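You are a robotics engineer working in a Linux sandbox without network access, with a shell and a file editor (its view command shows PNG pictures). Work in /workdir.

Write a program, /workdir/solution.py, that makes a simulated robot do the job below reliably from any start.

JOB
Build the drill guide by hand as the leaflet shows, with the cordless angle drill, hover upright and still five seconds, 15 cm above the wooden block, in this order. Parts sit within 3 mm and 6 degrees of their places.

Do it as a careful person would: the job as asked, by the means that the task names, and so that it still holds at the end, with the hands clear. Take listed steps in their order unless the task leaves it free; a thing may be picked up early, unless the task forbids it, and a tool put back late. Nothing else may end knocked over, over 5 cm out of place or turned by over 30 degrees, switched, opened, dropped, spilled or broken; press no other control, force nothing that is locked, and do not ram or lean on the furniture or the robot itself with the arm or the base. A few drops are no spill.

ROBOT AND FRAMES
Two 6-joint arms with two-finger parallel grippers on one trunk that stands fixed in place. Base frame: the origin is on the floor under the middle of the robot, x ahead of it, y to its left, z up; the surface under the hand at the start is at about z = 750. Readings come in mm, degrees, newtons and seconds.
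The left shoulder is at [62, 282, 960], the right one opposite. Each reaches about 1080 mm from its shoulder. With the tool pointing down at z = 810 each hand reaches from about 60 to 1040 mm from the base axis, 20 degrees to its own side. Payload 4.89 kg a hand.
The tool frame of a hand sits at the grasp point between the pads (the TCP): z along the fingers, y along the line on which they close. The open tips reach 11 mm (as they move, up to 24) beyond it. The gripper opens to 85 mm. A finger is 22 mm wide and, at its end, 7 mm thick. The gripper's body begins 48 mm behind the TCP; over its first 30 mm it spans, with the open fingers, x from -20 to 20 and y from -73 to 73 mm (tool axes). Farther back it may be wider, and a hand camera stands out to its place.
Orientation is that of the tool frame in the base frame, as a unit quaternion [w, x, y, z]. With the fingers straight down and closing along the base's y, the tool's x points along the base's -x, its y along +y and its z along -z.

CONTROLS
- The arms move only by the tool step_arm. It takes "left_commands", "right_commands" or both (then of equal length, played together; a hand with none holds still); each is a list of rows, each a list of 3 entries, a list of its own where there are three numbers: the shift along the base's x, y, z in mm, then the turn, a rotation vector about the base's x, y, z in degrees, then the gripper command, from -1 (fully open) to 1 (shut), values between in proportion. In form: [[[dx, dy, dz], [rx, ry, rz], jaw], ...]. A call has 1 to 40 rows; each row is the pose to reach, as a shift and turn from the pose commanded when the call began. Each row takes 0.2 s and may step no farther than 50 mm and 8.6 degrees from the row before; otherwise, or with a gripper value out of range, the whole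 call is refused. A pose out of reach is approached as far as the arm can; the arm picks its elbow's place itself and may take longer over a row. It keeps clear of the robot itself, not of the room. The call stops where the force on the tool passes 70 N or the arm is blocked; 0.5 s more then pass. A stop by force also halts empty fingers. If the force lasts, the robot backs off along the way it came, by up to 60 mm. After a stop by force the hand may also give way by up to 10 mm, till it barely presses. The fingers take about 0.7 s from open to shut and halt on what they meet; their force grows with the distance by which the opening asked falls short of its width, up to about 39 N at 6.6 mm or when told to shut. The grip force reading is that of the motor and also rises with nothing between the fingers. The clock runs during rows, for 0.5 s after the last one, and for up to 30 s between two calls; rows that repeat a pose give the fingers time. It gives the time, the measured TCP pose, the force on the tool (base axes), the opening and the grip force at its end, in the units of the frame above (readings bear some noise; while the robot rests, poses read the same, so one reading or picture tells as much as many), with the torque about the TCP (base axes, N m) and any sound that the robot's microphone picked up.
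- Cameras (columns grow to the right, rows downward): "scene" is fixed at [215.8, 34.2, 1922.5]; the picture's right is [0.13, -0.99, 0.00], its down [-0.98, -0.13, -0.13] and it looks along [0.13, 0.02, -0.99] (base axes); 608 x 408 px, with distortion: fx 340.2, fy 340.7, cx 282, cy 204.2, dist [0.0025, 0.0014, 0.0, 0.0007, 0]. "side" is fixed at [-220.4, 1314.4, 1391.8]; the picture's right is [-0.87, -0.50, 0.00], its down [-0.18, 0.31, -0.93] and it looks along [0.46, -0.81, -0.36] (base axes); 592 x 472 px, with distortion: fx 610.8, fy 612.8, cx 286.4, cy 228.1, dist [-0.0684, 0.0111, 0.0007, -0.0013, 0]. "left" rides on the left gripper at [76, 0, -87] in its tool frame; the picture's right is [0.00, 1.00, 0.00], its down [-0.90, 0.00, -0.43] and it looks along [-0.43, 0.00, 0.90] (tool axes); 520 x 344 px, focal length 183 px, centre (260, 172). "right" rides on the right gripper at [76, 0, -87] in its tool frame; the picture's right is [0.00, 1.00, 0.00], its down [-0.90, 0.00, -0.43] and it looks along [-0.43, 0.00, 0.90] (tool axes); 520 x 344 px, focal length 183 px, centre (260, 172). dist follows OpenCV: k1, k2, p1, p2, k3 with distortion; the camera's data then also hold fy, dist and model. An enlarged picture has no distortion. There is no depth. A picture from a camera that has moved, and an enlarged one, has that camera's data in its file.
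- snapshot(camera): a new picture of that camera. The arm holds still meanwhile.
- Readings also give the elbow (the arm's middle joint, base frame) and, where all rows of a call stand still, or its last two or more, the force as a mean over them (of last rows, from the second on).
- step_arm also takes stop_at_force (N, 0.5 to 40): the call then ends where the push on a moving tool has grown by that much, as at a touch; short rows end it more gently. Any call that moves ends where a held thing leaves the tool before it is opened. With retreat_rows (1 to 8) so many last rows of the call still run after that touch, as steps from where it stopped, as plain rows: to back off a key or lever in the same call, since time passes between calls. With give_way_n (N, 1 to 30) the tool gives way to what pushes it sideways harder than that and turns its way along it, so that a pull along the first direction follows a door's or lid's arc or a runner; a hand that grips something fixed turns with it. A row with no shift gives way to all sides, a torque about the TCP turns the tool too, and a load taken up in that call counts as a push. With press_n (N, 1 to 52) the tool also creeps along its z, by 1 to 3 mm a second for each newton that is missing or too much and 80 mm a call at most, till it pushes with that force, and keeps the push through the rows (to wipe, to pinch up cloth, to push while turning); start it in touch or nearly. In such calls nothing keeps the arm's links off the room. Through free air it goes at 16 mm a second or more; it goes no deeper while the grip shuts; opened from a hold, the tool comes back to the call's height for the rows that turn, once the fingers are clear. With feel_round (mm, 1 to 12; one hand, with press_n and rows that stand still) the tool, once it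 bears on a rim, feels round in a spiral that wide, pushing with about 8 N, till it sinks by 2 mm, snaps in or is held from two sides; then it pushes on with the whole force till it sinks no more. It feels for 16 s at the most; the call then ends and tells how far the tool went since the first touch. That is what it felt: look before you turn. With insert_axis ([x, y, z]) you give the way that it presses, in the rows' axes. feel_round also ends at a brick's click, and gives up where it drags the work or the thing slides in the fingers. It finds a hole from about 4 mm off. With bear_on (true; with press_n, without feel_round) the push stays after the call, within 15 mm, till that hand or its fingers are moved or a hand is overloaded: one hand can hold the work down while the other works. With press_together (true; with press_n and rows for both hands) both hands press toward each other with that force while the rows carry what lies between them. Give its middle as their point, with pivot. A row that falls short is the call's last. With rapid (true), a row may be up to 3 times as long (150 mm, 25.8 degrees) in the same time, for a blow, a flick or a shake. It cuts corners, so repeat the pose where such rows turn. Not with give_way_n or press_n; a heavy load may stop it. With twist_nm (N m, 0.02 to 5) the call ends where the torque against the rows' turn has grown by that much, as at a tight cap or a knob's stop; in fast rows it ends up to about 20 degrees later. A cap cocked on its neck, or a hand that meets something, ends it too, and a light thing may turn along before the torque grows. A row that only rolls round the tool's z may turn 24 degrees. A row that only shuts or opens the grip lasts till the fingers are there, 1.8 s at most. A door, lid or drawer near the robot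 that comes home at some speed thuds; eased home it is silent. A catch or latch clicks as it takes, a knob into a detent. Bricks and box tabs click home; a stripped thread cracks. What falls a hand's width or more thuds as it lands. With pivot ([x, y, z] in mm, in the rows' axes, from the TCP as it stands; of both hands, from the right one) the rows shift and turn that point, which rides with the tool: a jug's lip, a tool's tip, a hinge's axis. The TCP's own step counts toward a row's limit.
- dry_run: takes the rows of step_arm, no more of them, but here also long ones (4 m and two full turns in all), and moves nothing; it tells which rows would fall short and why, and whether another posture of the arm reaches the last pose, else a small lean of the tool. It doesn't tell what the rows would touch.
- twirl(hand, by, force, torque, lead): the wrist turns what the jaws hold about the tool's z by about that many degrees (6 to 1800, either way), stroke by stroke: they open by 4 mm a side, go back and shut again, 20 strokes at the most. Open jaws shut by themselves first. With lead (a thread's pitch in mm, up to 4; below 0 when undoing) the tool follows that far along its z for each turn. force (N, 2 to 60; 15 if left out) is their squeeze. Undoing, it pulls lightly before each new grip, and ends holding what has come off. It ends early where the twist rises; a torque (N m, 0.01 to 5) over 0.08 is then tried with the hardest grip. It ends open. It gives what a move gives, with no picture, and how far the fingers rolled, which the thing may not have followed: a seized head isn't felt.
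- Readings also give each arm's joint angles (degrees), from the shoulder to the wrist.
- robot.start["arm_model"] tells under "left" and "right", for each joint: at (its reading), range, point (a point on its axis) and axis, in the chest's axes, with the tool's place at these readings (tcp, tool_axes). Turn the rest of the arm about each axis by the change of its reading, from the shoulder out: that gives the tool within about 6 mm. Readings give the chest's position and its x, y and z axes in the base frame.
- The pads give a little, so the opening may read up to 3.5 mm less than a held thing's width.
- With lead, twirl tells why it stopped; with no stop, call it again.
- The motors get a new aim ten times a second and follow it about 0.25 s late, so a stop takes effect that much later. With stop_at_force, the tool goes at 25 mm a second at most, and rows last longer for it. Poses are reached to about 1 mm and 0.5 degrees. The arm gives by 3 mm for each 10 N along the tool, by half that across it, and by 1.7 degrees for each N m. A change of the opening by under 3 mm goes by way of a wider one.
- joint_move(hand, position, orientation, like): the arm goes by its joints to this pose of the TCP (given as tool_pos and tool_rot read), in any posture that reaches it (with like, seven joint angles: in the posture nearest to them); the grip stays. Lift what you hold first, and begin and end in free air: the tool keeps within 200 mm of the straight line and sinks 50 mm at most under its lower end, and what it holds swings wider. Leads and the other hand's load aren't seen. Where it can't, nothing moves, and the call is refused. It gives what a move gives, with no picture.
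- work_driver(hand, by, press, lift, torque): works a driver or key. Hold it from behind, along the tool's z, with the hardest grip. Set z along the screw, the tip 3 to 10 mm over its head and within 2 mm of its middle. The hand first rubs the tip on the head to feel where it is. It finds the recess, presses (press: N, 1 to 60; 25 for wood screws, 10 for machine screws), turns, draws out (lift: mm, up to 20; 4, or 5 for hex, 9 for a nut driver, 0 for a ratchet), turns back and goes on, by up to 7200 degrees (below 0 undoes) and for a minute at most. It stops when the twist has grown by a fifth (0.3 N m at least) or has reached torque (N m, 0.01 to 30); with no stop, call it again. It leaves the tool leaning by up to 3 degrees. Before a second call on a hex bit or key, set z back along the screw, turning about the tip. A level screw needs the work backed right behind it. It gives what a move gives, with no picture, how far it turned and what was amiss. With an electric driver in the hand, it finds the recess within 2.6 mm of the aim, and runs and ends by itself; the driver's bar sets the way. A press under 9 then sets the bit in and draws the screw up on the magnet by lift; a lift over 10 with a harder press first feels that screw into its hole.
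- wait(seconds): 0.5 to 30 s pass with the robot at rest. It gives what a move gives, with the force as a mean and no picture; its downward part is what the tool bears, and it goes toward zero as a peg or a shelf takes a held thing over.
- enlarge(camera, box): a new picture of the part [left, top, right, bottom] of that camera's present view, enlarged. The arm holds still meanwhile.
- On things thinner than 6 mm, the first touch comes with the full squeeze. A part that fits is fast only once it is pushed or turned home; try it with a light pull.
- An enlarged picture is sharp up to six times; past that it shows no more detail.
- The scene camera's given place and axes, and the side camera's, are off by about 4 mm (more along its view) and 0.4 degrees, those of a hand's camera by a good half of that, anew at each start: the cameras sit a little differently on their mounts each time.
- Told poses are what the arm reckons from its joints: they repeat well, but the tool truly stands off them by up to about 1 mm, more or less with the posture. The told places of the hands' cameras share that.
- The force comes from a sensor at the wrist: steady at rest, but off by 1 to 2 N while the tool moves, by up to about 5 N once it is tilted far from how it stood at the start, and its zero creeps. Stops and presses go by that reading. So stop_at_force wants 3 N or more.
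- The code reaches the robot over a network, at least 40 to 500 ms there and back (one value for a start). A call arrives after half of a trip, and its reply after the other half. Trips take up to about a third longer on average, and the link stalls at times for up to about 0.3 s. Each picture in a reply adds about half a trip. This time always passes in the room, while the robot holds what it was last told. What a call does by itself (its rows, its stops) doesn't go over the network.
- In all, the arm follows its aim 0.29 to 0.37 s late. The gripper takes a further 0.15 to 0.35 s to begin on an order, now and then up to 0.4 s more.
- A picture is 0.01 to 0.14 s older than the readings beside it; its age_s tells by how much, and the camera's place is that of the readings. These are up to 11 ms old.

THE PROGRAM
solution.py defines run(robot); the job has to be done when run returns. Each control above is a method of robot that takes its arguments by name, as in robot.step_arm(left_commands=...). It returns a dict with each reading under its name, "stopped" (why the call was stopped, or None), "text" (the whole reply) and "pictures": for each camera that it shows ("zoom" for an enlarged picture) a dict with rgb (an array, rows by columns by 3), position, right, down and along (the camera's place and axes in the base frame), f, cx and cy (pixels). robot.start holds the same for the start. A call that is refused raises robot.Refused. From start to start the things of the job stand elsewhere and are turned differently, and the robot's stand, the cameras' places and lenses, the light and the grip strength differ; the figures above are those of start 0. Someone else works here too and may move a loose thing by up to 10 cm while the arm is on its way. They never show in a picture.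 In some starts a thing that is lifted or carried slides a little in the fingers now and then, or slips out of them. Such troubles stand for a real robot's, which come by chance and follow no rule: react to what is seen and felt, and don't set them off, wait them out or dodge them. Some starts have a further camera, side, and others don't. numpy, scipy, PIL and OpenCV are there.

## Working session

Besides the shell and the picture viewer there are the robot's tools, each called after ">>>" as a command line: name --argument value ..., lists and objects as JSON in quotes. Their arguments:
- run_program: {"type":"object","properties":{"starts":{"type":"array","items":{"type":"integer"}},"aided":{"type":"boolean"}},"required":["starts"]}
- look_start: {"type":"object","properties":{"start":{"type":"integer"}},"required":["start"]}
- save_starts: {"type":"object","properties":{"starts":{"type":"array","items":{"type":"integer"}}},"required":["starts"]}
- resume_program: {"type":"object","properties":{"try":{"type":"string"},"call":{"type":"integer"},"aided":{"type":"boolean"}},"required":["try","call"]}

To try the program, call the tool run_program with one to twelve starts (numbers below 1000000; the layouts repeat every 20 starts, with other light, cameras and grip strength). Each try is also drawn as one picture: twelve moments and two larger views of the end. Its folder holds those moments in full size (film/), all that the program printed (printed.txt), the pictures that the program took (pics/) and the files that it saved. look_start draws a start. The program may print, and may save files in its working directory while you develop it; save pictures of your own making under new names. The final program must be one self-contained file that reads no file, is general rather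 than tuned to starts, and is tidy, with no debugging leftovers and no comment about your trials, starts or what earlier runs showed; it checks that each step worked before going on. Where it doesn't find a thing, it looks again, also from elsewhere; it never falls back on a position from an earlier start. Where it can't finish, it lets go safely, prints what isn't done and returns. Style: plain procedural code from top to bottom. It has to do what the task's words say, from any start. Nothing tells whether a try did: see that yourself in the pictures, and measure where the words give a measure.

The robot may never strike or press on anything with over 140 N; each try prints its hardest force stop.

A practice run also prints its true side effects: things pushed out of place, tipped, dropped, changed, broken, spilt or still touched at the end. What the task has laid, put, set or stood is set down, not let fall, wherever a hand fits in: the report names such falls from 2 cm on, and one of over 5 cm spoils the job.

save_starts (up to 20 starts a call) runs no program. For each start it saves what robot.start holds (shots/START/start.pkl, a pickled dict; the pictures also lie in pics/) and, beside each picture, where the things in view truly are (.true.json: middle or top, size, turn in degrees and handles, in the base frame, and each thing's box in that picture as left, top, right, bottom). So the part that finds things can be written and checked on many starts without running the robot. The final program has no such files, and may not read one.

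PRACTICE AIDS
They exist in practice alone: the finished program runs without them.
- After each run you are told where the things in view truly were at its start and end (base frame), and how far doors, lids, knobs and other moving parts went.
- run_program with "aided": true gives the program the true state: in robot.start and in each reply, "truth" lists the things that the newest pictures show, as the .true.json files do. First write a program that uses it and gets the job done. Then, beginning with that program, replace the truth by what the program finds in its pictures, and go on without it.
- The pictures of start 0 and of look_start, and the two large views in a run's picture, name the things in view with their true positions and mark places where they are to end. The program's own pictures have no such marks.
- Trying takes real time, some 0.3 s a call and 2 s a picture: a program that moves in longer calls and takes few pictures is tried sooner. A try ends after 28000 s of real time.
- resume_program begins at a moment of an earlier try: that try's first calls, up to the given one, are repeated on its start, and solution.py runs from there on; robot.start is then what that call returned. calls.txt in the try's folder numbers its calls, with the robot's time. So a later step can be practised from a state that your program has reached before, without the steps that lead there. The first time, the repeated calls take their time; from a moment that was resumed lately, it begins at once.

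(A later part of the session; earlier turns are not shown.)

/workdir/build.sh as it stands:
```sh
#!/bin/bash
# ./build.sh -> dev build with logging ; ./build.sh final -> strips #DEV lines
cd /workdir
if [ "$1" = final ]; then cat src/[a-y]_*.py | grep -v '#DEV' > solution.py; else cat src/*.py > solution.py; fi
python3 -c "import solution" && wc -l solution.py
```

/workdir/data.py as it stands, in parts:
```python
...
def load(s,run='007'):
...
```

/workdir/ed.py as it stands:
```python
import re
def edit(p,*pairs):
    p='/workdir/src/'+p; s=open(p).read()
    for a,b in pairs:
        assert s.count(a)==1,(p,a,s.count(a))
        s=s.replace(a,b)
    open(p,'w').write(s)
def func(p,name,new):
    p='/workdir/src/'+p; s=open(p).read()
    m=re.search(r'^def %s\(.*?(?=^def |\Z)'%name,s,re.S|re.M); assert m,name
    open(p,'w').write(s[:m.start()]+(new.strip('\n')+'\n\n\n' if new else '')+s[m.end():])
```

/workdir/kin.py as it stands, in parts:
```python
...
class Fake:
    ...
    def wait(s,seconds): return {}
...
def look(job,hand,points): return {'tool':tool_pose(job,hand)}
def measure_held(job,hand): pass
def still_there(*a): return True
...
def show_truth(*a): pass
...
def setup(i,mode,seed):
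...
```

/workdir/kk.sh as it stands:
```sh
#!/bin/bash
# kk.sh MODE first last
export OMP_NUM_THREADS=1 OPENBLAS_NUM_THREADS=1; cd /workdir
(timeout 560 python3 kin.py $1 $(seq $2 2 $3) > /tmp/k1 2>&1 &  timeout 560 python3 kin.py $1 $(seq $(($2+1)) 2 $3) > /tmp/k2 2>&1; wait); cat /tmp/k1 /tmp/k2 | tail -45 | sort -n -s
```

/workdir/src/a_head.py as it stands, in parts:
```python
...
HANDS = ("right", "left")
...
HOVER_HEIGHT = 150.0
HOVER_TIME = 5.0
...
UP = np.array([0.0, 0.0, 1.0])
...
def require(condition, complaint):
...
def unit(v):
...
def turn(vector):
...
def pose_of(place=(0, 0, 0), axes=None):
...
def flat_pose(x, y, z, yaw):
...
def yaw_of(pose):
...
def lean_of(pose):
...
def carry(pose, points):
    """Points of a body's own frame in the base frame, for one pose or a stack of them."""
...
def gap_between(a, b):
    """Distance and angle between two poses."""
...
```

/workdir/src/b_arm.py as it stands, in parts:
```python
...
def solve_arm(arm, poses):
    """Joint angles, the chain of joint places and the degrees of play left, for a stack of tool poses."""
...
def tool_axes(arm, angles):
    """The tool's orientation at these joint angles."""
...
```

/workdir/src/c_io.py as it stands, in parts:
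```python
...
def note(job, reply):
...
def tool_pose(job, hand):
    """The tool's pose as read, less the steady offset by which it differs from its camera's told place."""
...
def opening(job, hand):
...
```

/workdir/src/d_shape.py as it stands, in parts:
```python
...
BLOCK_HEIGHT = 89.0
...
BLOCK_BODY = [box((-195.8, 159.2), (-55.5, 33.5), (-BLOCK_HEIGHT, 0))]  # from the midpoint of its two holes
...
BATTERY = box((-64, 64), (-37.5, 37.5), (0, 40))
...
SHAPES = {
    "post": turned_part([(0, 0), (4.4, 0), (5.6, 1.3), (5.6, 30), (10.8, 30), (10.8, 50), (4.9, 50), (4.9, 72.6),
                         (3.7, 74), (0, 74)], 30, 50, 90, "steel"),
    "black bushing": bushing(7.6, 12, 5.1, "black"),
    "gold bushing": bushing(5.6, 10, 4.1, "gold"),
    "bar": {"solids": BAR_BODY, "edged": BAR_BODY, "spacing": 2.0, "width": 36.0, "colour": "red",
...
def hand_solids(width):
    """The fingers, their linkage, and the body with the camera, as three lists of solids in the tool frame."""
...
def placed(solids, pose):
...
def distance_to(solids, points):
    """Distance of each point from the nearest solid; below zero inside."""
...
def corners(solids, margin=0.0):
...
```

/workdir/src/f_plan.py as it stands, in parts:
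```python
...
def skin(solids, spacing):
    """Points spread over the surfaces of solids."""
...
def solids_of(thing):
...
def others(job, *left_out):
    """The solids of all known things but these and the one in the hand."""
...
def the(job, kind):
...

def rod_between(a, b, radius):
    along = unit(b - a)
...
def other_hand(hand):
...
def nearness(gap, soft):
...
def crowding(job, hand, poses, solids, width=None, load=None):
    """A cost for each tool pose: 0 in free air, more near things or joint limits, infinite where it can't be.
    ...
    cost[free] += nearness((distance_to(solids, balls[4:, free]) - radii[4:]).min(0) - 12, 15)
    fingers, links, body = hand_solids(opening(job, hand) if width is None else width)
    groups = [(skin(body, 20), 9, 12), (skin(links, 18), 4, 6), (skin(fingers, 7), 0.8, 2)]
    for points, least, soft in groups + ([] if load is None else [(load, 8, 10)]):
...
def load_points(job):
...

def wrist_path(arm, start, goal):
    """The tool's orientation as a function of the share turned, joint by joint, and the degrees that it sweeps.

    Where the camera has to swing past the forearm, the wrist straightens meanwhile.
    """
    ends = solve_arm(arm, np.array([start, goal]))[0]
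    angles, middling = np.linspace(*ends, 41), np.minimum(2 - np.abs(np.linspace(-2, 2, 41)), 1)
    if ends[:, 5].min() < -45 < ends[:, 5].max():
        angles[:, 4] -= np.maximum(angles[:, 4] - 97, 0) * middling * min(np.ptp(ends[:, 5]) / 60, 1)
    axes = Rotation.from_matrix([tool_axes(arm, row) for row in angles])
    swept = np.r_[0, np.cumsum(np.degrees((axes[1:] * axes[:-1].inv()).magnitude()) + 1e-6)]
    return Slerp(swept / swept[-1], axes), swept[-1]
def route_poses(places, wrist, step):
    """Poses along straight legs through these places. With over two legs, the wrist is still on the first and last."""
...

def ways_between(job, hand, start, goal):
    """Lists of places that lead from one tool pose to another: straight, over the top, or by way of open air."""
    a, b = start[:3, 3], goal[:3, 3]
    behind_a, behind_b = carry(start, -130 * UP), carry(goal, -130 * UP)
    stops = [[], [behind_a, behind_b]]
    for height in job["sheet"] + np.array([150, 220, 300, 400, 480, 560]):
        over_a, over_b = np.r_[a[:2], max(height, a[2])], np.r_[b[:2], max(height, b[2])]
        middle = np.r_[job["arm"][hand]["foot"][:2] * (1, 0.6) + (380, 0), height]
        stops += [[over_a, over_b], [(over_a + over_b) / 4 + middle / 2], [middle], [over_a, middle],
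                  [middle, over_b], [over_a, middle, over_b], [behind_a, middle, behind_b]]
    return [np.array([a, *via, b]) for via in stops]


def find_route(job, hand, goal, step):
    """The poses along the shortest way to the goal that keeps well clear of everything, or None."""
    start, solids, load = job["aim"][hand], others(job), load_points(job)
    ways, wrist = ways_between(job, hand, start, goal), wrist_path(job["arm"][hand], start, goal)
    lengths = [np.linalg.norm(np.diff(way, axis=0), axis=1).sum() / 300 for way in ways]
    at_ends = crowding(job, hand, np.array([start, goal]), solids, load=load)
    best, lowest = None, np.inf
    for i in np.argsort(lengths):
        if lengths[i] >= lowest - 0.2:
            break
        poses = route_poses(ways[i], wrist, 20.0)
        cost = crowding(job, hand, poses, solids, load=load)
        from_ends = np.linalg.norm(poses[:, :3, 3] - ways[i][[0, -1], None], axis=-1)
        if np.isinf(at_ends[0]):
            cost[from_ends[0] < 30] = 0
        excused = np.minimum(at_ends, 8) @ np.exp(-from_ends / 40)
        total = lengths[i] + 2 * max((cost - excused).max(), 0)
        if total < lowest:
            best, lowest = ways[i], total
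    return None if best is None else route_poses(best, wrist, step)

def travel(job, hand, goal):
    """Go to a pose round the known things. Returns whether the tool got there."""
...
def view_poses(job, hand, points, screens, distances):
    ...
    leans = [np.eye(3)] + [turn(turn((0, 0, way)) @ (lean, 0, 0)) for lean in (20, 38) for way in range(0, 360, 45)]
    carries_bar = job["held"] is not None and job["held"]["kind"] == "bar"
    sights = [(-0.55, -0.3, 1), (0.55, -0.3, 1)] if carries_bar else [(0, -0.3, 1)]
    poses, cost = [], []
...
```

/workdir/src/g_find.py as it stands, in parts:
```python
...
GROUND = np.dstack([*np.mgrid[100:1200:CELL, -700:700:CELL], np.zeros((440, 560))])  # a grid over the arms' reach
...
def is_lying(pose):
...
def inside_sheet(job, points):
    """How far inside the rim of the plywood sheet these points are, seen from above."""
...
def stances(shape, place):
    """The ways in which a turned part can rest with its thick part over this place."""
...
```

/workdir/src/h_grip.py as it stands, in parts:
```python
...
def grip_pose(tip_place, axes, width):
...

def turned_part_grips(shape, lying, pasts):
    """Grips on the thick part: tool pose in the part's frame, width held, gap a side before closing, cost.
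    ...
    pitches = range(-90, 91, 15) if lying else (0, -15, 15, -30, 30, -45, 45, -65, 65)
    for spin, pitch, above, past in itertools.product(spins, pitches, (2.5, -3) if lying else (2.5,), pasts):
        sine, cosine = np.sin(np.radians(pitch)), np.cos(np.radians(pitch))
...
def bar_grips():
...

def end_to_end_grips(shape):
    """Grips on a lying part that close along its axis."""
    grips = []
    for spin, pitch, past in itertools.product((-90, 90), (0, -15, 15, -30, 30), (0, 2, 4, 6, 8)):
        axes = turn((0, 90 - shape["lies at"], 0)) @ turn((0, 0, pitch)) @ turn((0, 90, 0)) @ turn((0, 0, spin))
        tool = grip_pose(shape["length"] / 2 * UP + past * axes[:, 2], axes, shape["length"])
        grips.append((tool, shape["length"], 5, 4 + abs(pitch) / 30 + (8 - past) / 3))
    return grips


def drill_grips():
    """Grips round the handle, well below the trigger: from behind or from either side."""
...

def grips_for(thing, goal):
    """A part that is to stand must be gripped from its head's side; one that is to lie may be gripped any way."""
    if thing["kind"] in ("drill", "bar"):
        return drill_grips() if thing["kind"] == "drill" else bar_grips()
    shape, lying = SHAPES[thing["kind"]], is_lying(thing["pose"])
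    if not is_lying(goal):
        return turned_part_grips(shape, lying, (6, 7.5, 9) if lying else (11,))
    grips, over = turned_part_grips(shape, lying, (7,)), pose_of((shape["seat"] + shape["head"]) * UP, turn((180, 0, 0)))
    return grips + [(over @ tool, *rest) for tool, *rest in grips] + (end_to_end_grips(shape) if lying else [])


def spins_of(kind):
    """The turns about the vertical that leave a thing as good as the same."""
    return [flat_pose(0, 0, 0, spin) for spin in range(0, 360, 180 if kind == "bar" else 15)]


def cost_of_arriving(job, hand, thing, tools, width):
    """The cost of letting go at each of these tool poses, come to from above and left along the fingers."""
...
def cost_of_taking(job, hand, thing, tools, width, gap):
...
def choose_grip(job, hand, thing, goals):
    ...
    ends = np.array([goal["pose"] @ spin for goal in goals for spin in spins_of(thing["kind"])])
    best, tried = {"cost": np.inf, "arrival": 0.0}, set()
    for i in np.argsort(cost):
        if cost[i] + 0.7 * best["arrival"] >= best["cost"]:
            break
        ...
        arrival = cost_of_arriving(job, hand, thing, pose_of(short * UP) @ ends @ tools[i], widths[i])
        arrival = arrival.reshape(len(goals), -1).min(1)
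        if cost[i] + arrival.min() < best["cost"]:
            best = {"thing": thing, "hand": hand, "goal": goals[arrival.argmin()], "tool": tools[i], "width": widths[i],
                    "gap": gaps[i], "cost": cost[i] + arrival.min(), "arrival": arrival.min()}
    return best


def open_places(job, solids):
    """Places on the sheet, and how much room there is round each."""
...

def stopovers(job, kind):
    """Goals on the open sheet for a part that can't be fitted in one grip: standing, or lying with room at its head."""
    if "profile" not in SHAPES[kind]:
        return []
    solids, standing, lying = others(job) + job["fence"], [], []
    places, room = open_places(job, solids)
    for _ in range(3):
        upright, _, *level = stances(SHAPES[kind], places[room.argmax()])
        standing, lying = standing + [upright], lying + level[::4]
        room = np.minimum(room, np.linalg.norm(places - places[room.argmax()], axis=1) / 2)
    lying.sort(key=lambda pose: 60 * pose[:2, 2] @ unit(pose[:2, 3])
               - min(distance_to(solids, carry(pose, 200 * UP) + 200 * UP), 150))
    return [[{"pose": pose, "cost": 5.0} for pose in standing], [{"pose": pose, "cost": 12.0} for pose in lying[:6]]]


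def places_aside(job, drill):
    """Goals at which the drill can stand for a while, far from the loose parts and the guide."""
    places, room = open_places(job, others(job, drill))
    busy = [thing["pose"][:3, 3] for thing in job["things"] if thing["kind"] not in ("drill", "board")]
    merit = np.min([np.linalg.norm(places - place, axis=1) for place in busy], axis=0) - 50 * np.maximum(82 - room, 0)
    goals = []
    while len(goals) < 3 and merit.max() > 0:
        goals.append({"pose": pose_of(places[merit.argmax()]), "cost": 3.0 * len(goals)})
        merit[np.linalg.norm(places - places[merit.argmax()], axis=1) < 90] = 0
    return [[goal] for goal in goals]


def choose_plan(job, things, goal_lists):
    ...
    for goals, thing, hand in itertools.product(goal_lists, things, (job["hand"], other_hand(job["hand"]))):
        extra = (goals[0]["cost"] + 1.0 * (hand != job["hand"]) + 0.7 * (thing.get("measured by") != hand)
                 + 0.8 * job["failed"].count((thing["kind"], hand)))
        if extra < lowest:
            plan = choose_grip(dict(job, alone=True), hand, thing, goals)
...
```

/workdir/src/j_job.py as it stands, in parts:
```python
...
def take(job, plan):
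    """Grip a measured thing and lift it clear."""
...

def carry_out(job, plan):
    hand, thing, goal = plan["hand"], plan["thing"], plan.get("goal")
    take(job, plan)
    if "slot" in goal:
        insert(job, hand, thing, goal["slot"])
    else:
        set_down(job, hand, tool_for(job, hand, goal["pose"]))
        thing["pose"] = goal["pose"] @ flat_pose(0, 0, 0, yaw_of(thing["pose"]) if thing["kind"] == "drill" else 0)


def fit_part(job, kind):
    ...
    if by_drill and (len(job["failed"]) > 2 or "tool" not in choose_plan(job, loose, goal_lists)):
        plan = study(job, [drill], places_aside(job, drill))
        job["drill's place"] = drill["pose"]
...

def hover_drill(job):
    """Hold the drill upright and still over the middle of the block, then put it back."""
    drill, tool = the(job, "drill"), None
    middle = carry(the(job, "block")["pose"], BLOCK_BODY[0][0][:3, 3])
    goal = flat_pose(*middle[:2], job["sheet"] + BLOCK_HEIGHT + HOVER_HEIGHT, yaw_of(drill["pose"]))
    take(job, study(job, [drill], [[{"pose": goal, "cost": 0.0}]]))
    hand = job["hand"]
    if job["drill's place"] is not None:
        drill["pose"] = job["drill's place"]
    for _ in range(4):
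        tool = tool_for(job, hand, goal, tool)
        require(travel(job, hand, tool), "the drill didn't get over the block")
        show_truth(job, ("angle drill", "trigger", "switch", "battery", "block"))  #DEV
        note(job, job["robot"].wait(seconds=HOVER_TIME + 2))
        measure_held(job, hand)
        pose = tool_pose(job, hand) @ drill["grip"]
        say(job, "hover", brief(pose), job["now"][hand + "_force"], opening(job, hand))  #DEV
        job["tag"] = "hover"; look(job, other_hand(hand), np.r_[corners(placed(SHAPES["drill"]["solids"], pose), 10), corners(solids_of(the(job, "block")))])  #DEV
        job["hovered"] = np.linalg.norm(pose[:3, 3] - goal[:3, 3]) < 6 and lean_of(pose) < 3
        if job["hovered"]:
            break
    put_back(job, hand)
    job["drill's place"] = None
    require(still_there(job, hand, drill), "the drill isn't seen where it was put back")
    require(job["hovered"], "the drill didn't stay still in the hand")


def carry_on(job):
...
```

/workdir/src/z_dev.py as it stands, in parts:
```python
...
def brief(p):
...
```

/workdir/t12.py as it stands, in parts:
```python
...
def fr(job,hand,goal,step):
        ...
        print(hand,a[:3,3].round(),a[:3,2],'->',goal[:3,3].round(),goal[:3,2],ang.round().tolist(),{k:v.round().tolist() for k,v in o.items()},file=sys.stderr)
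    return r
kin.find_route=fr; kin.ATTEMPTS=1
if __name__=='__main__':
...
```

View /workdir/v/a.png

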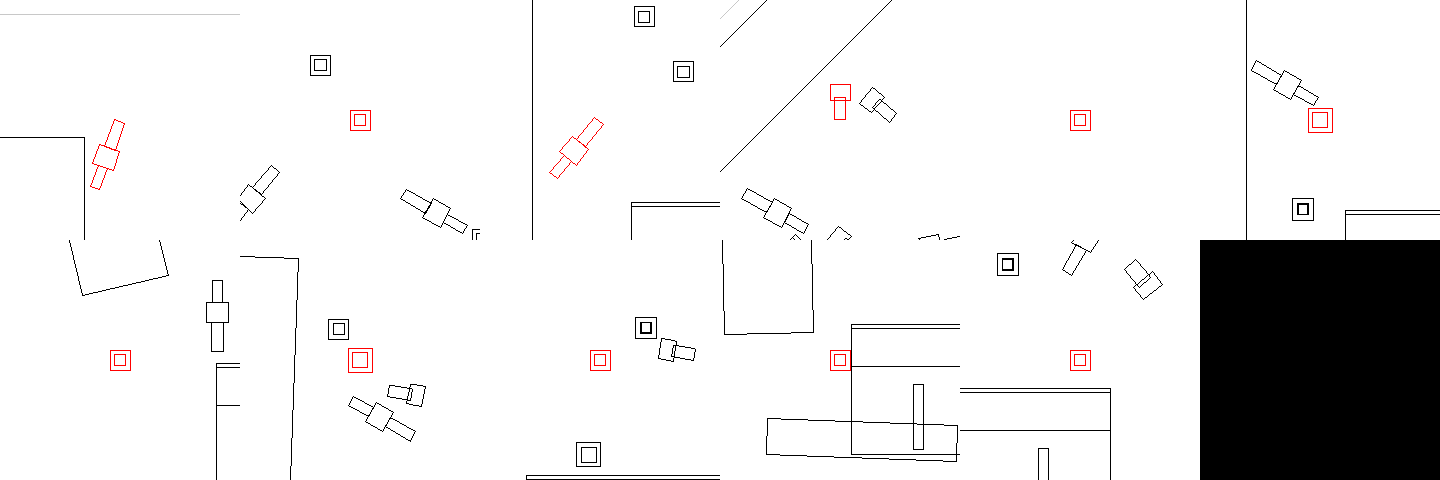

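```bash
cd /workdir && python3 - <<'E'
import sys; sys.path.insert(0,'/workdir')
from ed import *
func('h_grip.py','end_to_end_grips','''
def end_to_end_grips(shape):
    """Grips on a lying part that close along its axis."""
    grips = []
    for spin, pitch, past in itertools.product((-90, 90), range(-45, 46, 15), (2, 3.5, 5, 6.5, 8)):
        leaning = turn((0, 90 - shape["lies at"], 0)) @ turn((0, 0, pitch))
        tip = shape["length"] / 2 * UP + leaning @ (past, pitch / 9, 0)
        tool = grip_pose(tip, leaning @ turn((0, 90, 0)) @ turn((0, 0, spin)), shape["length"])
        grips.append((tool, shape["length"], 5, 4 + abs(pitch) / 30 + (8 - past) / 3))
    return grips
''')
func('h_grip.py','spins_of','''
def spins_of(kind):
    """The turns about its own axis that leave a thing as good as the same."""
    return [flat_pose(0, 0, 0, spin) for spin in range(0, 360, {"drill": 360, "bar": 180}.get(kind, 15))]
''')
edit('h_grip.py',('''        arrival = arrival.reshape(len(goals), -1).min(1)
        if cost[i] + arrival.min() < best["cost"]:
            best = {"thing": thing, "hand": hand, "goal": goals[arrival.argmin()], "tool": tools[i], "width": widths[i],
                    "gap": gaps[i], "cost": cost[i] + arrival.min(), "arrival": arrival.min()}
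''','''        rest = arrival.reshape(len(goals), -1).min(1) + [goal["cost"] for goal in goals]
        if cost[i] + rest.min() < best["cost"]:
            best = {"thing": thing, "hand": hand, "goal": goals[rest.argmin()], "tool": tools[i], "width": widths[i],
                    "gap": gaps[i], "cost": cost[i] + rest.min()}
            good_enough = cost[i] + 0.3 * arrival.min()
'''),('''best, tried = {"cost": np.inf, "arrival": 0.0}, set()''','''best, good_enough, tried = {"cost": np.inf}, np.inf, set()'''),
('''if cost[i] + 0.7 * best["arrival"] >= best["cost"]:''','''if cost[i] >= good_enough:'''),
('''        extra = (goals[0]["cost"] + 1.0 * (hand != job["hand"]) + 0.7 * (thing.get("measured by") != hand)
                 + 0.8 * job["failed"].count((thing["kind"], hand)))
        if extra < lowest:''','''        extra = ((hand != job["hand"]) + 0.7 * (thing.get("measured by") != hand)
                 + 0.8 * job["failed"].count((thing["kind"], hand)))
        if extra + goals[0]["cost"] < lowest:'''))
func('h_grip.py','open_places','''
def places_on_sheet(job):
    places = GROUND[::8, ::8].reshape(-1, 3) + job["sheet"] * UP
    return places[inside_sheet(job, places) > 90]
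''')
func('h_grip.py','stopovers','''
def stopovers(job, kind):
    """Goals on the open sheet for a part that can't be fitted in one grip: standing, or lying with room at its head."""
    if "profile" not in SHAPES[kind]:
        return []
    solids, places, standing, lying = others(job) + job["fence"], places_on_sheet(job), [], []
    room = np.minimum(distance_to(solids, places), distance_to(solids, places + 240 * UP) / 2)
    for _ in range(3):
        upright, _, *level = stances(SHAPES[kind], places[room.argmax()])
        standing, lying = standing + [upright], lying + level[::4]
        room = np.minimum(room, np.linalg.norm(places - places[room.argmax()], axis=1) / 2)
    lying.sort(key=lambda pose: 60 * pose[:2, 2] @ unit(pose[:2, 3])
               - min(distance_to(solids, carry(pose, 200 * UP) + 200 * UP), 150))
    return [[{"pose": pose, "cost": cost} for pose in poses]
            for poses, cost in ((standing, 5.0), (lying[:6], 12.0), (lying[6:], 25.0))]
''')
func('h_grip.py','places_aside','''
def places_aside(job, drill):
    """Goals at which the drill can stand for a while, far from the loose parts and the guide."""
    busy = np.array([thing["pose"][:3, 3] for thing in job["things"] if thing["kind"] not in ("drill", "board")])
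    solids, foot, goals = others(job, drill) + job["fence"], skin([BATTERY], 15), []
    for place, yaw in itertools.product(places_on_sheet(job), (0, -35, 35)):
        pose = flat_pose(*place, yaw_of(drill["pose"]) + yaw)
        if gap_between(pose, drill["pose"])[0] > 150 and distance_to(solids, carry(pose, foot)).min() > 15:
            goals.append({"pose": pose, "cost": 2000 / np.linalg.norm(busy - place, axis=1).min() + abs(yaw) / 100})
    require(goals, "there is no room to set the drill aside")
    return sorted(goals, key=lambda goal: goal["cost"])[:300]
''')
func('j_job.py','carry_out','''
def carry_out(job, plan):
    take(job, plan)
    hand, thing, goal = plan["hand"], plan["thing"], plan["goal"]
    if "slot" in goal:
        insert(job, hand, thing, goal["slot"])
    else:
        set_down(job, hand, tool_for(job, hand, goal["pose"]))
        thing["pose"] = goal["pose"]
''')
edit('j_job.py',('places_aside(job, drill))','[places_aside(job, drill)])'))
func('j_job.py','hover_drill','''
def hover_drill(job):
    """Hold the drill upright and still over the middle of the block, then put it back."""
    drill, middle = the(job, "drill"), carry(the(job, "block")["pose"], BLOCK_BODY[0][0][:3, 3])
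    goals = [{"pose": flat_pose(*middle[:2], job["sheet"] + BLOCK_HEIGHT + HOVER_HEIGHT, yaw_of(drill["pose"]) + yaw),
              "cost": abs(yaw) / 100} for yaw in sorted(range(-90, 91, 15), key=abs)]
    plan = study(job, [drill], [goals])
    take(job, plan)
    hand, goal = plan["hand"], plan["goal"]["pose"]
    if job["drill's place"] is not None:
        drill["pose"] = job["drill's place"]
    for _ in range(4):
        require(travel(job, hand, goal @ np.linalg.inv(drill["grip"])), "the drill didn't get over the block")
        show_truth(job, ("angle drill", "trigger", "switch", "battery", "block"))  #DEV
        note(job, job["robot"].wait(seconds=HOVER_TIME + 2))
        measure_held(job, hand)
        pose = tool_pose(job, hand) @ drill["grip"]
        say(job, "hover", brief(pose), job["now"][hand + "_force"], opening(job, hand))  #DEV
        job["tag"] = "hover"; look(job, other_hand(hand), np.r_[corners(placed(SHAPES["drill"]["solids"], pose), 10), corners(solids_of(the(job, "block")))])  #DEV
        job["hovered"] = gap_between(pose, goal)[0] < 6 and lean_of(pose) < 3
        if job["hovered"]:
            break
    put_back(job, hand)
    job["drill's place"] = None
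    require(still_there(job, hand, drill), "the drill isn't seen where it was put back")
    require(job["hovered"], "the drill didn't stay still in the hand")
''')
edit('f_plan.py',('''def wrist_path(arm, start, goal):
    """The tool's orientation as a function of the share turned, joint by joint, and the degrees that it sweeps.

    Where the camera has to swing past the forearm, the wrist straightens meanwhile.
    """
    ends = solve_arm(arm, np.array([start, goal]))[0]
    angles, middling = np.linspace(*ends, 41), np.minimum(2 - np.abs(np.linspace(-2, 2, 41)), 1)
    if ends[:, 5].min() < -45 < ends[:, 5].max():
        angles[:, 4] -= np.maximum(angles[:, 4] - 97, 0) * middling * min(np.ptp(ends[:, 5]) / 60, 1)
    axes = Rotation.from_matrix([tool_axes(arm, row) for row in angles])
''','''def wrist_path(job, hand, start, goal):
    """The tool's orientation as a function of the share turned, and the degrees that it sweeps.

    The wrist turns joint by joint, and straightens while the camera swings past the forearm. The drill stays upright.
    """
    ends = solve_arm(job["arm"][hand], np.array([start, goal]))[0]
    angles, middling = np.linspace(*ends, 41), np.minimum(2 - np.abs(np.linspace(-2, 2, 41)), 1)
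    if ends[:, 5].min() < -45 < ends[:, 5].max():
        angles[:, 4] -= np.maximum(angles[:, 4] - 97, 0) * middling * min(np.ptp(ends[:, 5]) / 60, 1)
    axes = Rotation.from_matrix([start[:3, :3], goal[:3, :3]] if holds(job, "drill")
                                else [tool_axes(job["arm"][hand], row) for row in angles])
'''),('wrist_path(job["arm"][hand], start, goal)','wrist_path(job, hand, start, goal)'),
('''    carries_bar = job["held"] is not None and job["held"]["kind"] == "bar"
''',''),('if carries_bar else','if holds(job, "bar") else'),
('''def rod_between(''','''def holds(job, kind):
    return job["held"] is not None and job["held"]["kind"] == kind


def rod_between('''),
('''    fingers, links, body = hand_solids(opening(job, hand) if width is None else width)
''','''    if load is not None:
        ends = carry(poses, load[::len(load) // 60 + 1])
        cost += nearness((np.linalg.norm(balls[:32, :, None] - ends, axis=-1).min(2) - radii[:32]).min(0) - 15, 10)
    fingers, links, body = hand_solids(opening(job, hand) if width is None else width)
'''))
E
export OMP_NUM_THREADS=1; python3 kin.py drop 22 23 25 26 29 36 38 > /tmp/a & python3 kin.py drop 42 44 46 53 56 58 >/tmp/b; wait; cat /tmp/a /tmp/b | cut -c1-200;  ./kk.sh plain 0 19
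```

```text
22 cpu 5 sim 131 FAIL driR13.3 ['#1 TROUBLE no hand can get at the post', '#1 TROUBLE no hand can get at the post'] 0
23 cpu 25 sim 447 FAIL posR16.8>lie posL4.2 driR11.0 posR30.6>lie posR15.4>lie posL4.6 barL1.1 blaL1.8 ['#1 TROUBLE no hand can get at the gold bushing', '#1 TROUBLE no hand can get at the gold bushin
25 cpu 26 sim 394 FAIL posL4.1 posL17.7>lie posL3.9 barL0.8 blaL17.6>lie blaL4.7 golL12.4 driL7.8 ['#1 TROUBLE no hand can get at the gold bushing', '#1 TROUBLE no hand can get at the gold bushing'] 0
26 cpu 24 sim 355 FAIL posR15.4>lie posR4.9 posL0.8 barL1.1 blaL5.5 driL14.5 ['#1 TROUBLE no hand can get at the gold bushing', '#1 TROUBLE no hand can get at the gold bushing'] 0
29 cpu 22 sim 370 FAIL posL0.9 posL1.2 barL0.2 blaL18.1>lie blaL5.2 golR5.1 driR9.8 ['#1 TROUBLE no hand can get at the gold bushing', '#1 TROUBLE no hand can get at the gold bushing'] 0
36 cpu 22 sim 435 OK posL4.4 posL1.4 barL0.3 driL12.6 blaR22.9>lie blaR5.1 golL6.5 golL1.0 driL3.6 [] 0
38 cpu 15 sim 291 FAIL posL7.3 driR13.9 posL6.7 barL0.6 ['#1 TROUBLE no hand can get at the black bushing', '#1 TROUBLE no hand can get at the black bushing'] 0
42 cpu 24 sim 286 FAIL driR15.8 posR19.4>lie posR17.2>lie posR5.4 posR2.9 ["#1 TROUBLE the other hand can't get out of the way", '#1 TROUBLE there is no clear way to look from close by'] 7
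44 cpu 18 sim 238 FAIL posR5.8 posR1.4 barR1.2 driR13.2 ['#1 TROUBLE no hand can get at the black bushing', '#1 TROUBLE no hand can get at the black bushing'] 0
46 cpu 31 sim 348 FAIL posL5.1 posR15.3>lie posR16.0>lie posR8.1 barL1.1 blaL0.9 ['#1 TROUBLE no hand can get at the gold bushing', '#1 TROUBLE no hand can get at the gold bushing'] 0
53 cpu 16 sim 294 FAIL posL13.6 posL19.0>lie posL5.4 barL1.1 driR10.4 ['#1 TROUBLE no hand can get at the black bushing', '#1 TROUBLE no hand can get at the black bushing'] 0
56 cpu 24 sim 467 OK posL17.1>lie posL4.1 posL0.9 barL0.3 blaL1.0 golL5.4 driL10.6 golL24.3>lie golL5.0 driL3.6 [] 0
58 cpu 25 sim 422 FAIL posL17.2>lie posL4.2 posL0.9 barL0.6 blaL18.4>lie blaL5.3 golR36.5>lie golL6.0 ['#1 TROUBLE no hand can get at the gold bushing', '#1 TROUBLE no hand can get at the gold bushing
0 cpu 15 sim 338 OK posR4.7 posR1.7 barL0.3 blaL1.8 golL1.1 golL1.1 driL3.3 [] 0
1 cpu 14 sim 316 OK posL0.8 posL5.1 barL0.9 blaL0.9 golL1.0 golL2.7 driL3.2 [] 0
2 cpu 16 sim 341 OK posL1.9 posL6.7 barL0.5 blaL1.1 golL1.1 golL2.3 driL3.5 [] 0
3 cpu 13 sim 332 OK posL0.9 posL1.4 barL1.1 blaL1.8 golL2.6 golL2.8 driR2.6 [] 0
4 cpu 17 sim 384 OK posL0.9 posL1.3 barL0.9 blaR1.1 golR1.0 driR9.9 golL2.4 driL3.7 [] 0
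5 cpu 15 sim 313 OK posL0.7 posL1.5 barL0.8 blaL1.8 golL1.1 golL2.4 driL2.6 [] 0
6 cpu 20 sim 398 OK posR15.4>lie posR4.9 posL0.8 barL1.1 blaL0.9 golL2.9 golL4.0 driL3.6 [] 0
7 cpu 15 sim 330 OK posL0.8 posL1.1 barL0.9 blaL2.2 golL1.0 golL2.5 driL3.3 [] 0
8 cpu 14 sim 332 OK posL0.9 posL1.2 barR8.4 blaR1.3 golR1.4 golR2.4 driR2.7 [] 0
9 cpu 15 sim 331 OK posL0.9 posL1.2 barL0.2 blaL1.0 golL1.6 golL2.9 driL3.3 [] 0
10 cpu 15 sim 322 OK posL0.8 posL2.0 barL0.3 blaL1.6 golL1.0 golL2.4 driL3.3 [] 0
11 cpu 14 sim 356 OK posL0.9 posL1.8 barL0.6 blaL2.2 golL7.1 golL1.1 driR2.7 [] 0
12 cpu 15 sim 350 OK posL1.0 posL1.3 barL0.3 blaL1.0 golL2.4 golL3.0 driL3.3 [] 0
13 cpu 14 sim 336 OK posL0.8 posL1.1 barL1.1 blaL2.5 golL1.0 golL3.3 driR2.7 [] 0
14 cpu 12 sim 329 OK posL0.8 posL0.9 barL1.2 blaL1.0 golL1.0 golL1.1 driL3.6 [] 0
15 cpu 14 sim 342 OK posL0.8 posL0.9 barL1.5 blaL5.6 golL1.1 golL2.3 driR2.6 [] 0
16 cpu 15 sim 326 OK posL0.9 posL1.3 barL0.3 blaL1.0 golL1.0 golL2.5 driL3.6 [] 0
17 cpu 14 sim 335 OK posL0.8 posL1.7 barL0.9 blaL0.9 golL1.1 golL1.2 driL3.2 [] 0
18 cpu 12 sim 290 FAIL posL0.8 posL1.6 barL0.6 blaL0.9 golL3.8 ['#1 TROUBLE no hand can get at the gold bushing', '#1 TROUBLE no hand can get at the gold bushing'] 0
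19 cpu 14 sim 340 OK posL0.8 posL0.9 barL0.3 blaR1.5 golR1.0 golR1.2 driR2.6 [] 0
```

```bash
cd /workdir && cat > t16.py <<'E'
from t12 import *
job=setup(9,'drop',29); job['things']=[t for t in job['things'] if t['kind']!='drill']; job['alone']=True
t=[t for t in job['things'] if lean_of(t['pose'])>135][0]; G=stopovers(job,t['kind'])
tools,w,g,c=(np.array(x) for x in zip(*grips_for(t,G[1][0]['pose'])))
for hand in HANDS:
    k=cost_of_taking(job,hand,t,t['pose']@tools,w[0],8)
    for zc in sorted(set(tools[:,2,2].round(2))):
        m=np.flatnonzero(tools[:,2,2].round(2)==zc); i=m[k[m].argmin()]
        print(hand,zc,k[i].round(1),[cost_of_arriving(job,hand,t,np.array([q['pose']@s@tools[i] for q in gl for s in spins_of('post')]),w[0]).min().round(1) for gl in G[1:]])
E
python3 t16.py; python3 -u t12.py 42 2>&1 | head -3
```

```text
right -1.0 inf [np.float64(inf), np.float64(inf)]
right -0.97 inf [np.float64(inf), np.float64(3.2)]
right -0.42 inf [np.float64(0.3), np.float64(0.1)]
right 0.42 6.3 [np.float64(2.1), np.float64(1.9)]
right 0.97 0.6 [np.float64(inf), np.float64(inf)]
right 1.0 1.6 [np.float64(inf), np.float64(inf)]
left -1.0 inf [np.float64(inf), np.float64(inf)]
left -0.97 inf [np.float64(inf), np.float64(inf)]
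left -0.42 inf [np.float64(0.1), np.float64(0.1)]
left 0.42 inf [np.float64(1.7), np.float64(1.8)]
left 0.97 0.7 [np.float64(inf), np.float64(inf)]
left 1.0 inf [np.float64(inf), np.float64(inf)]
42
right [600. 153. 903.] [ 0.    0.87 -0.5 ] -> [ 420. -500. 1242.] [ 0.    0.37 -0.93] [[22.0, 44.0, 95.0, 172.0, 37.0, 129.0], [-45.0, -13.0, 85.0, 56.0, 75.0, -47.0]] {'play': [18.0, 38.0], 'self': [202.0, 63.0], 'limb': [39.0, 89.0], 'body': [72.0, 284.0], 'link': [49.0, 217.0], 'fing': [29.0, 194.0]}
```

```bash
cd /workdir && python3 - <<'E'
import sys; sys.path.insert(0,'/workdir')
from ed import *
edit('h_grip.py',('def turned_part_grips(shape, lying, pasts):','def turned_part_grips(shape, lying, aboves, pasts):'),('(2.5, -3) if lying else (2.5,), pasts):','aboves, pasts):'))
func('h_grip.py','grips_for','''
def grips_for(thing, goal):
    """A part that is to stand must be gripped from its head's side; one that is to lie may be gripped any way."""
    if thing["kind"] in ("drill", "bar"):
        return drill_grips() if thing["kind"] == "drill" else bar_grips()
    shape, lying = SHAPES[thing["kind"]], is_lying(thing["pose"])
    reaches = ((2.5, -3), (6, 7.5, 9)) if lying else ((1,), (9,)) if is_lying(goal) else ((2.5,), (11,))
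    grips = turned_part_grips(shape, lying, *reaches)
    if is_lying(goal):
        over = pose_of((shape["seat"] + shape["head"]) * UP, turn((180, 0, 0)))
        grips += [(over @ tool, *rest) for tool, *rest in grips] + (end_to_end_grips(shape) if lying else [])
    return grips
''')
s=open('t12.py').read()
s=s.replace("    return r\n","""        for way in ways_between(job,hand,a,goal)[-14::7]+ways_between(job,hand,a,goal)[-2:]:
            P=route_poses(way,wrist_path(job,hand,a,goal),20.); ang,o=why(job,hand,P,others(job),load_points(job)); print('    ',{k:(v.min().round(),P[v.argmin(),:3,3].round(),ang[v.argmin()].round()) for k,v in o.items() if v.min()<0},file=sys.stderr)
    return r
""")
open('t12.py','w').write(s)
E
python3 -u t12.py 42 2>&1 | head -6; python3 -c "
from kin import *
print(setup(0,'plain',0)['arm']['right'])"
```

```text
42
right [600. 153. 903.] [ 0.    0.87 -0.5 ] -> [ 420. -500. 1242.] [ 0.    0.37 -0.93] [[22.0, 44.0, 95.0, 172.0, 37.0, 129.0], [-45.0, -13.0, 85.0, 56.0, 75.0, -47.0]] {'play': [18.0, 38.0], 'self': [202.0, 63.0], 'limb': [39.0, 89.0], 'body': [72.0, 284.0], 'link': [49.0, 217.0], 'fing': [29.0, 194.0]}
     {'limb': (np.float64(-7.0), array([ 600.,  153., 1013.]), array([ 22.,  34.,  92., 159.,  37., 129.]))}
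     {'limb': (np.float64(-7.0), array([ 600.,  153., 1013.]), array([ 22.,  34.,  92., 159.,  37., 129.]))}
     {'limb': (np.float64(-7.0), array([ 600.,  153., 1013.]), array([ 22.,  34.,  92., 159.,  37., 129.]))}
     {'limb': (np.float64(-15.0), array([600.,  47., 963.]), array([ 13.,  30., 105., 156.,  32., 114.]))}
{'foot': array([  60., -420.,  960.]), 'side': 1.0, 'upper': np.float64(424.9416481341237), 'fore': np.float64(391.90123122583697), 'offset': np.float64(134.00522), 'link': np.float64(100.07213363636157), 'tool': np.float64(242.05034986910903), 'range': array([[-170.,  170.],
       [ -95.,  112.],
       [   2.,  164.],
       [ -66.,  273.],
       [-170.,  170.],
       [-175.,  175.]])}
```

```bash
cd /workdir && python3 - <<'E'
import sys; sys.path.insert(0,'/workdir')
from ed import *
func('f_plan.py','ways_between','''
def ways_between(job, hand, start, goal):
    """Ways from one tool pose to another, as a cost and the places passed, cheapest first. Odd detours come last."""
    a, b = start[:3, 3], goal[:3, 3]
    behind_a, behind_b = carry(start, -130 * UP), carry(goal, -130 * UP)
    plain, odd, dice = [[], [behind_a, behind_b]], [], np.random.default_rng(0)
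    for height in job["sheet"] + np.array([150, 220, 300, 400, 480, 560]):
        over_a, over_b = np.r_[a[:2], max(height, a[2])], np.r_[b[:2], max(height, b[2])]
        middle = np.r_[job["arm"][hand]["foot"][:2] * (1, 0.6) + (380, 0), height]
        plain += [[over_a, over_b], [(over_a + over_b) / 4 + middle / 2], [middle], [over_a, middle],
                  [middle, over_b], [over_a, middle, over_b], [behind_a, middle, behind_b]]
        odd += [via + dice.normal(0, (100, 100, 30), (len(via), 3)) for via in plain[-7:] * 3]
    ways = [(extra, np.array([a, *via, b])) for extra, family in ((0, plain), (3, odd)) for via in family]
    ways = [(extra + np.linalg.norm(np.diff(way, axis=0), axis=1).sum() / 300, way) for extra, way in ways]
    return sorted(ways, key=lambda way: way[0])
''')
func('f_plan.py','find_route','''
def find_route(job, hand, goal, step):
    """The poses along the shortest way to the goal that keeps well clear of everything, or None."""
    start, solids, load = job["aim"][hand], others(job), load_points(job)
    wrist, at_ends = wrist_path(job, hand, start, goal), crowding(job, hand, np.array([start, goal]), solids, load=load)
    best, lowest = None, np.inf
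    for length, way in ways_between(job, hand, start, goal):
        if length >= lowest - 0.2 or np.isinf(at_ends[1]):
            break
        poses = route_poses(way, wrist, 20.0)
        cost = crowding(job, hand, poses, solids, load=load)
        from_ends = np.linalg.norm(poses[:, :3, 3] - way[[0, -1], None], axis=-1)
        if np.isinf(at_ends[0]):
            cost[from_ends[0] < 30] = 0
        excused = np.minimum(at_ends, 8) @ np.exp(-from_ends / 40)
        total = length + 2 * max((cost - excused).max(), 0)
        if total < lowest:
            best, lowest = way, total
    return None if best is None else route_poses(best, wrist, step)
''')
s=open('t12.py').read()
s=s.replace("ways_between(job,hand,a,goal)[-14::7]+ways_between(job,hand,a,goal)[-2:]","[w for _,w in ways_between(job,hand,a,goal)[:44:8]]")
open('t12.py','w').write(s)
E
export OMP_NUM_THREADS=1; python3 kin.py drop 23 26 29 38 > /tmp/a & python3 kin.py drop 42 44 46 53 58 >/tmp/b; wait; cat /tmp/a /tmp/b | cut -c1-200; ./build.sh
```

```text
23 cpu 24 sim 447 FAIL posR16.5>lie posL4.2 driR11.0 posR30.4>lie posR15.2>lie posL4.6 barL1.1 blaL1.8 ['#1 TROUBLE no hand can get at the gold bushing', '#1 TROUBLE no hand can get at the gold bushin
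26 cpu 21 sim 361 FAIL posR15.2>lie posR4.9 posL0.8 barL1.1 blaL5.5 driL14.5 ['#1 TROUBLE no hand can get at the gold bushing', '#1 TROUBLE no hand can get at the gold bushing'] 0
29 cpu 20 sim 370 FAIL posL0.9 posL1.2 barL0.2 blaL18.1>lie blaL5.2 golR5.1 driR9.8 ['#1 TROUBLE no hand can get at the gold bushing', '#1 TROUBLE no hand can get at the gold bushing'] 0
38 cpu 14 sim 291 FAIL posL7.3 driR13.9 posL6.7 barL0.6 ['#1 TROUBLE no hand can get at the black bushing', '#1 TROUBLE no hand can get at the black bushing'] 0
42 cpu 30 sim 543 OK driR15.8 posR19.4>lie posR17.0>lie posR5.4 posL1.7 barL2.4 blaR2.9 golL6.7 golR3.1 driR3.0 [] 0
44 cpu 25 sim 478 OK posR5.8 posR1.4 barR1.2 blaR35.2>lie blaR29.8>lie blaR8.8 golR4.7 driR9.9 golL2.4 driL3.7 [] 0
46 cpu 26 sim 348 FAIL posL5.1 posR15.1>lie posR15.8>lie posR8.1 barL1.1 blaL0.9 ['#1 TROUBLE no hand can get at the gold bushing', '#1 TROUBLE no hand can get at the gold bushing'] 0
53 cpu 22 sim 493 OK posL13.6 posL19.0>lie posL5.4 barL1.1 driR10.4 blaL35.3>lie blaL5.3 golL4.6 golL2.5 driR3.5 [] 0
58 cpu 19 sim 313 FAIL posL16.9>lie posL4.2 posL0.9 barL0.6 blaL18.4>lie blaL5.3 ['#1 TROUBLE no hand can get at the gold bushing', '#1 TROUBLE no hand can get at the gold bushing'] 0
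1735 solution.py
```

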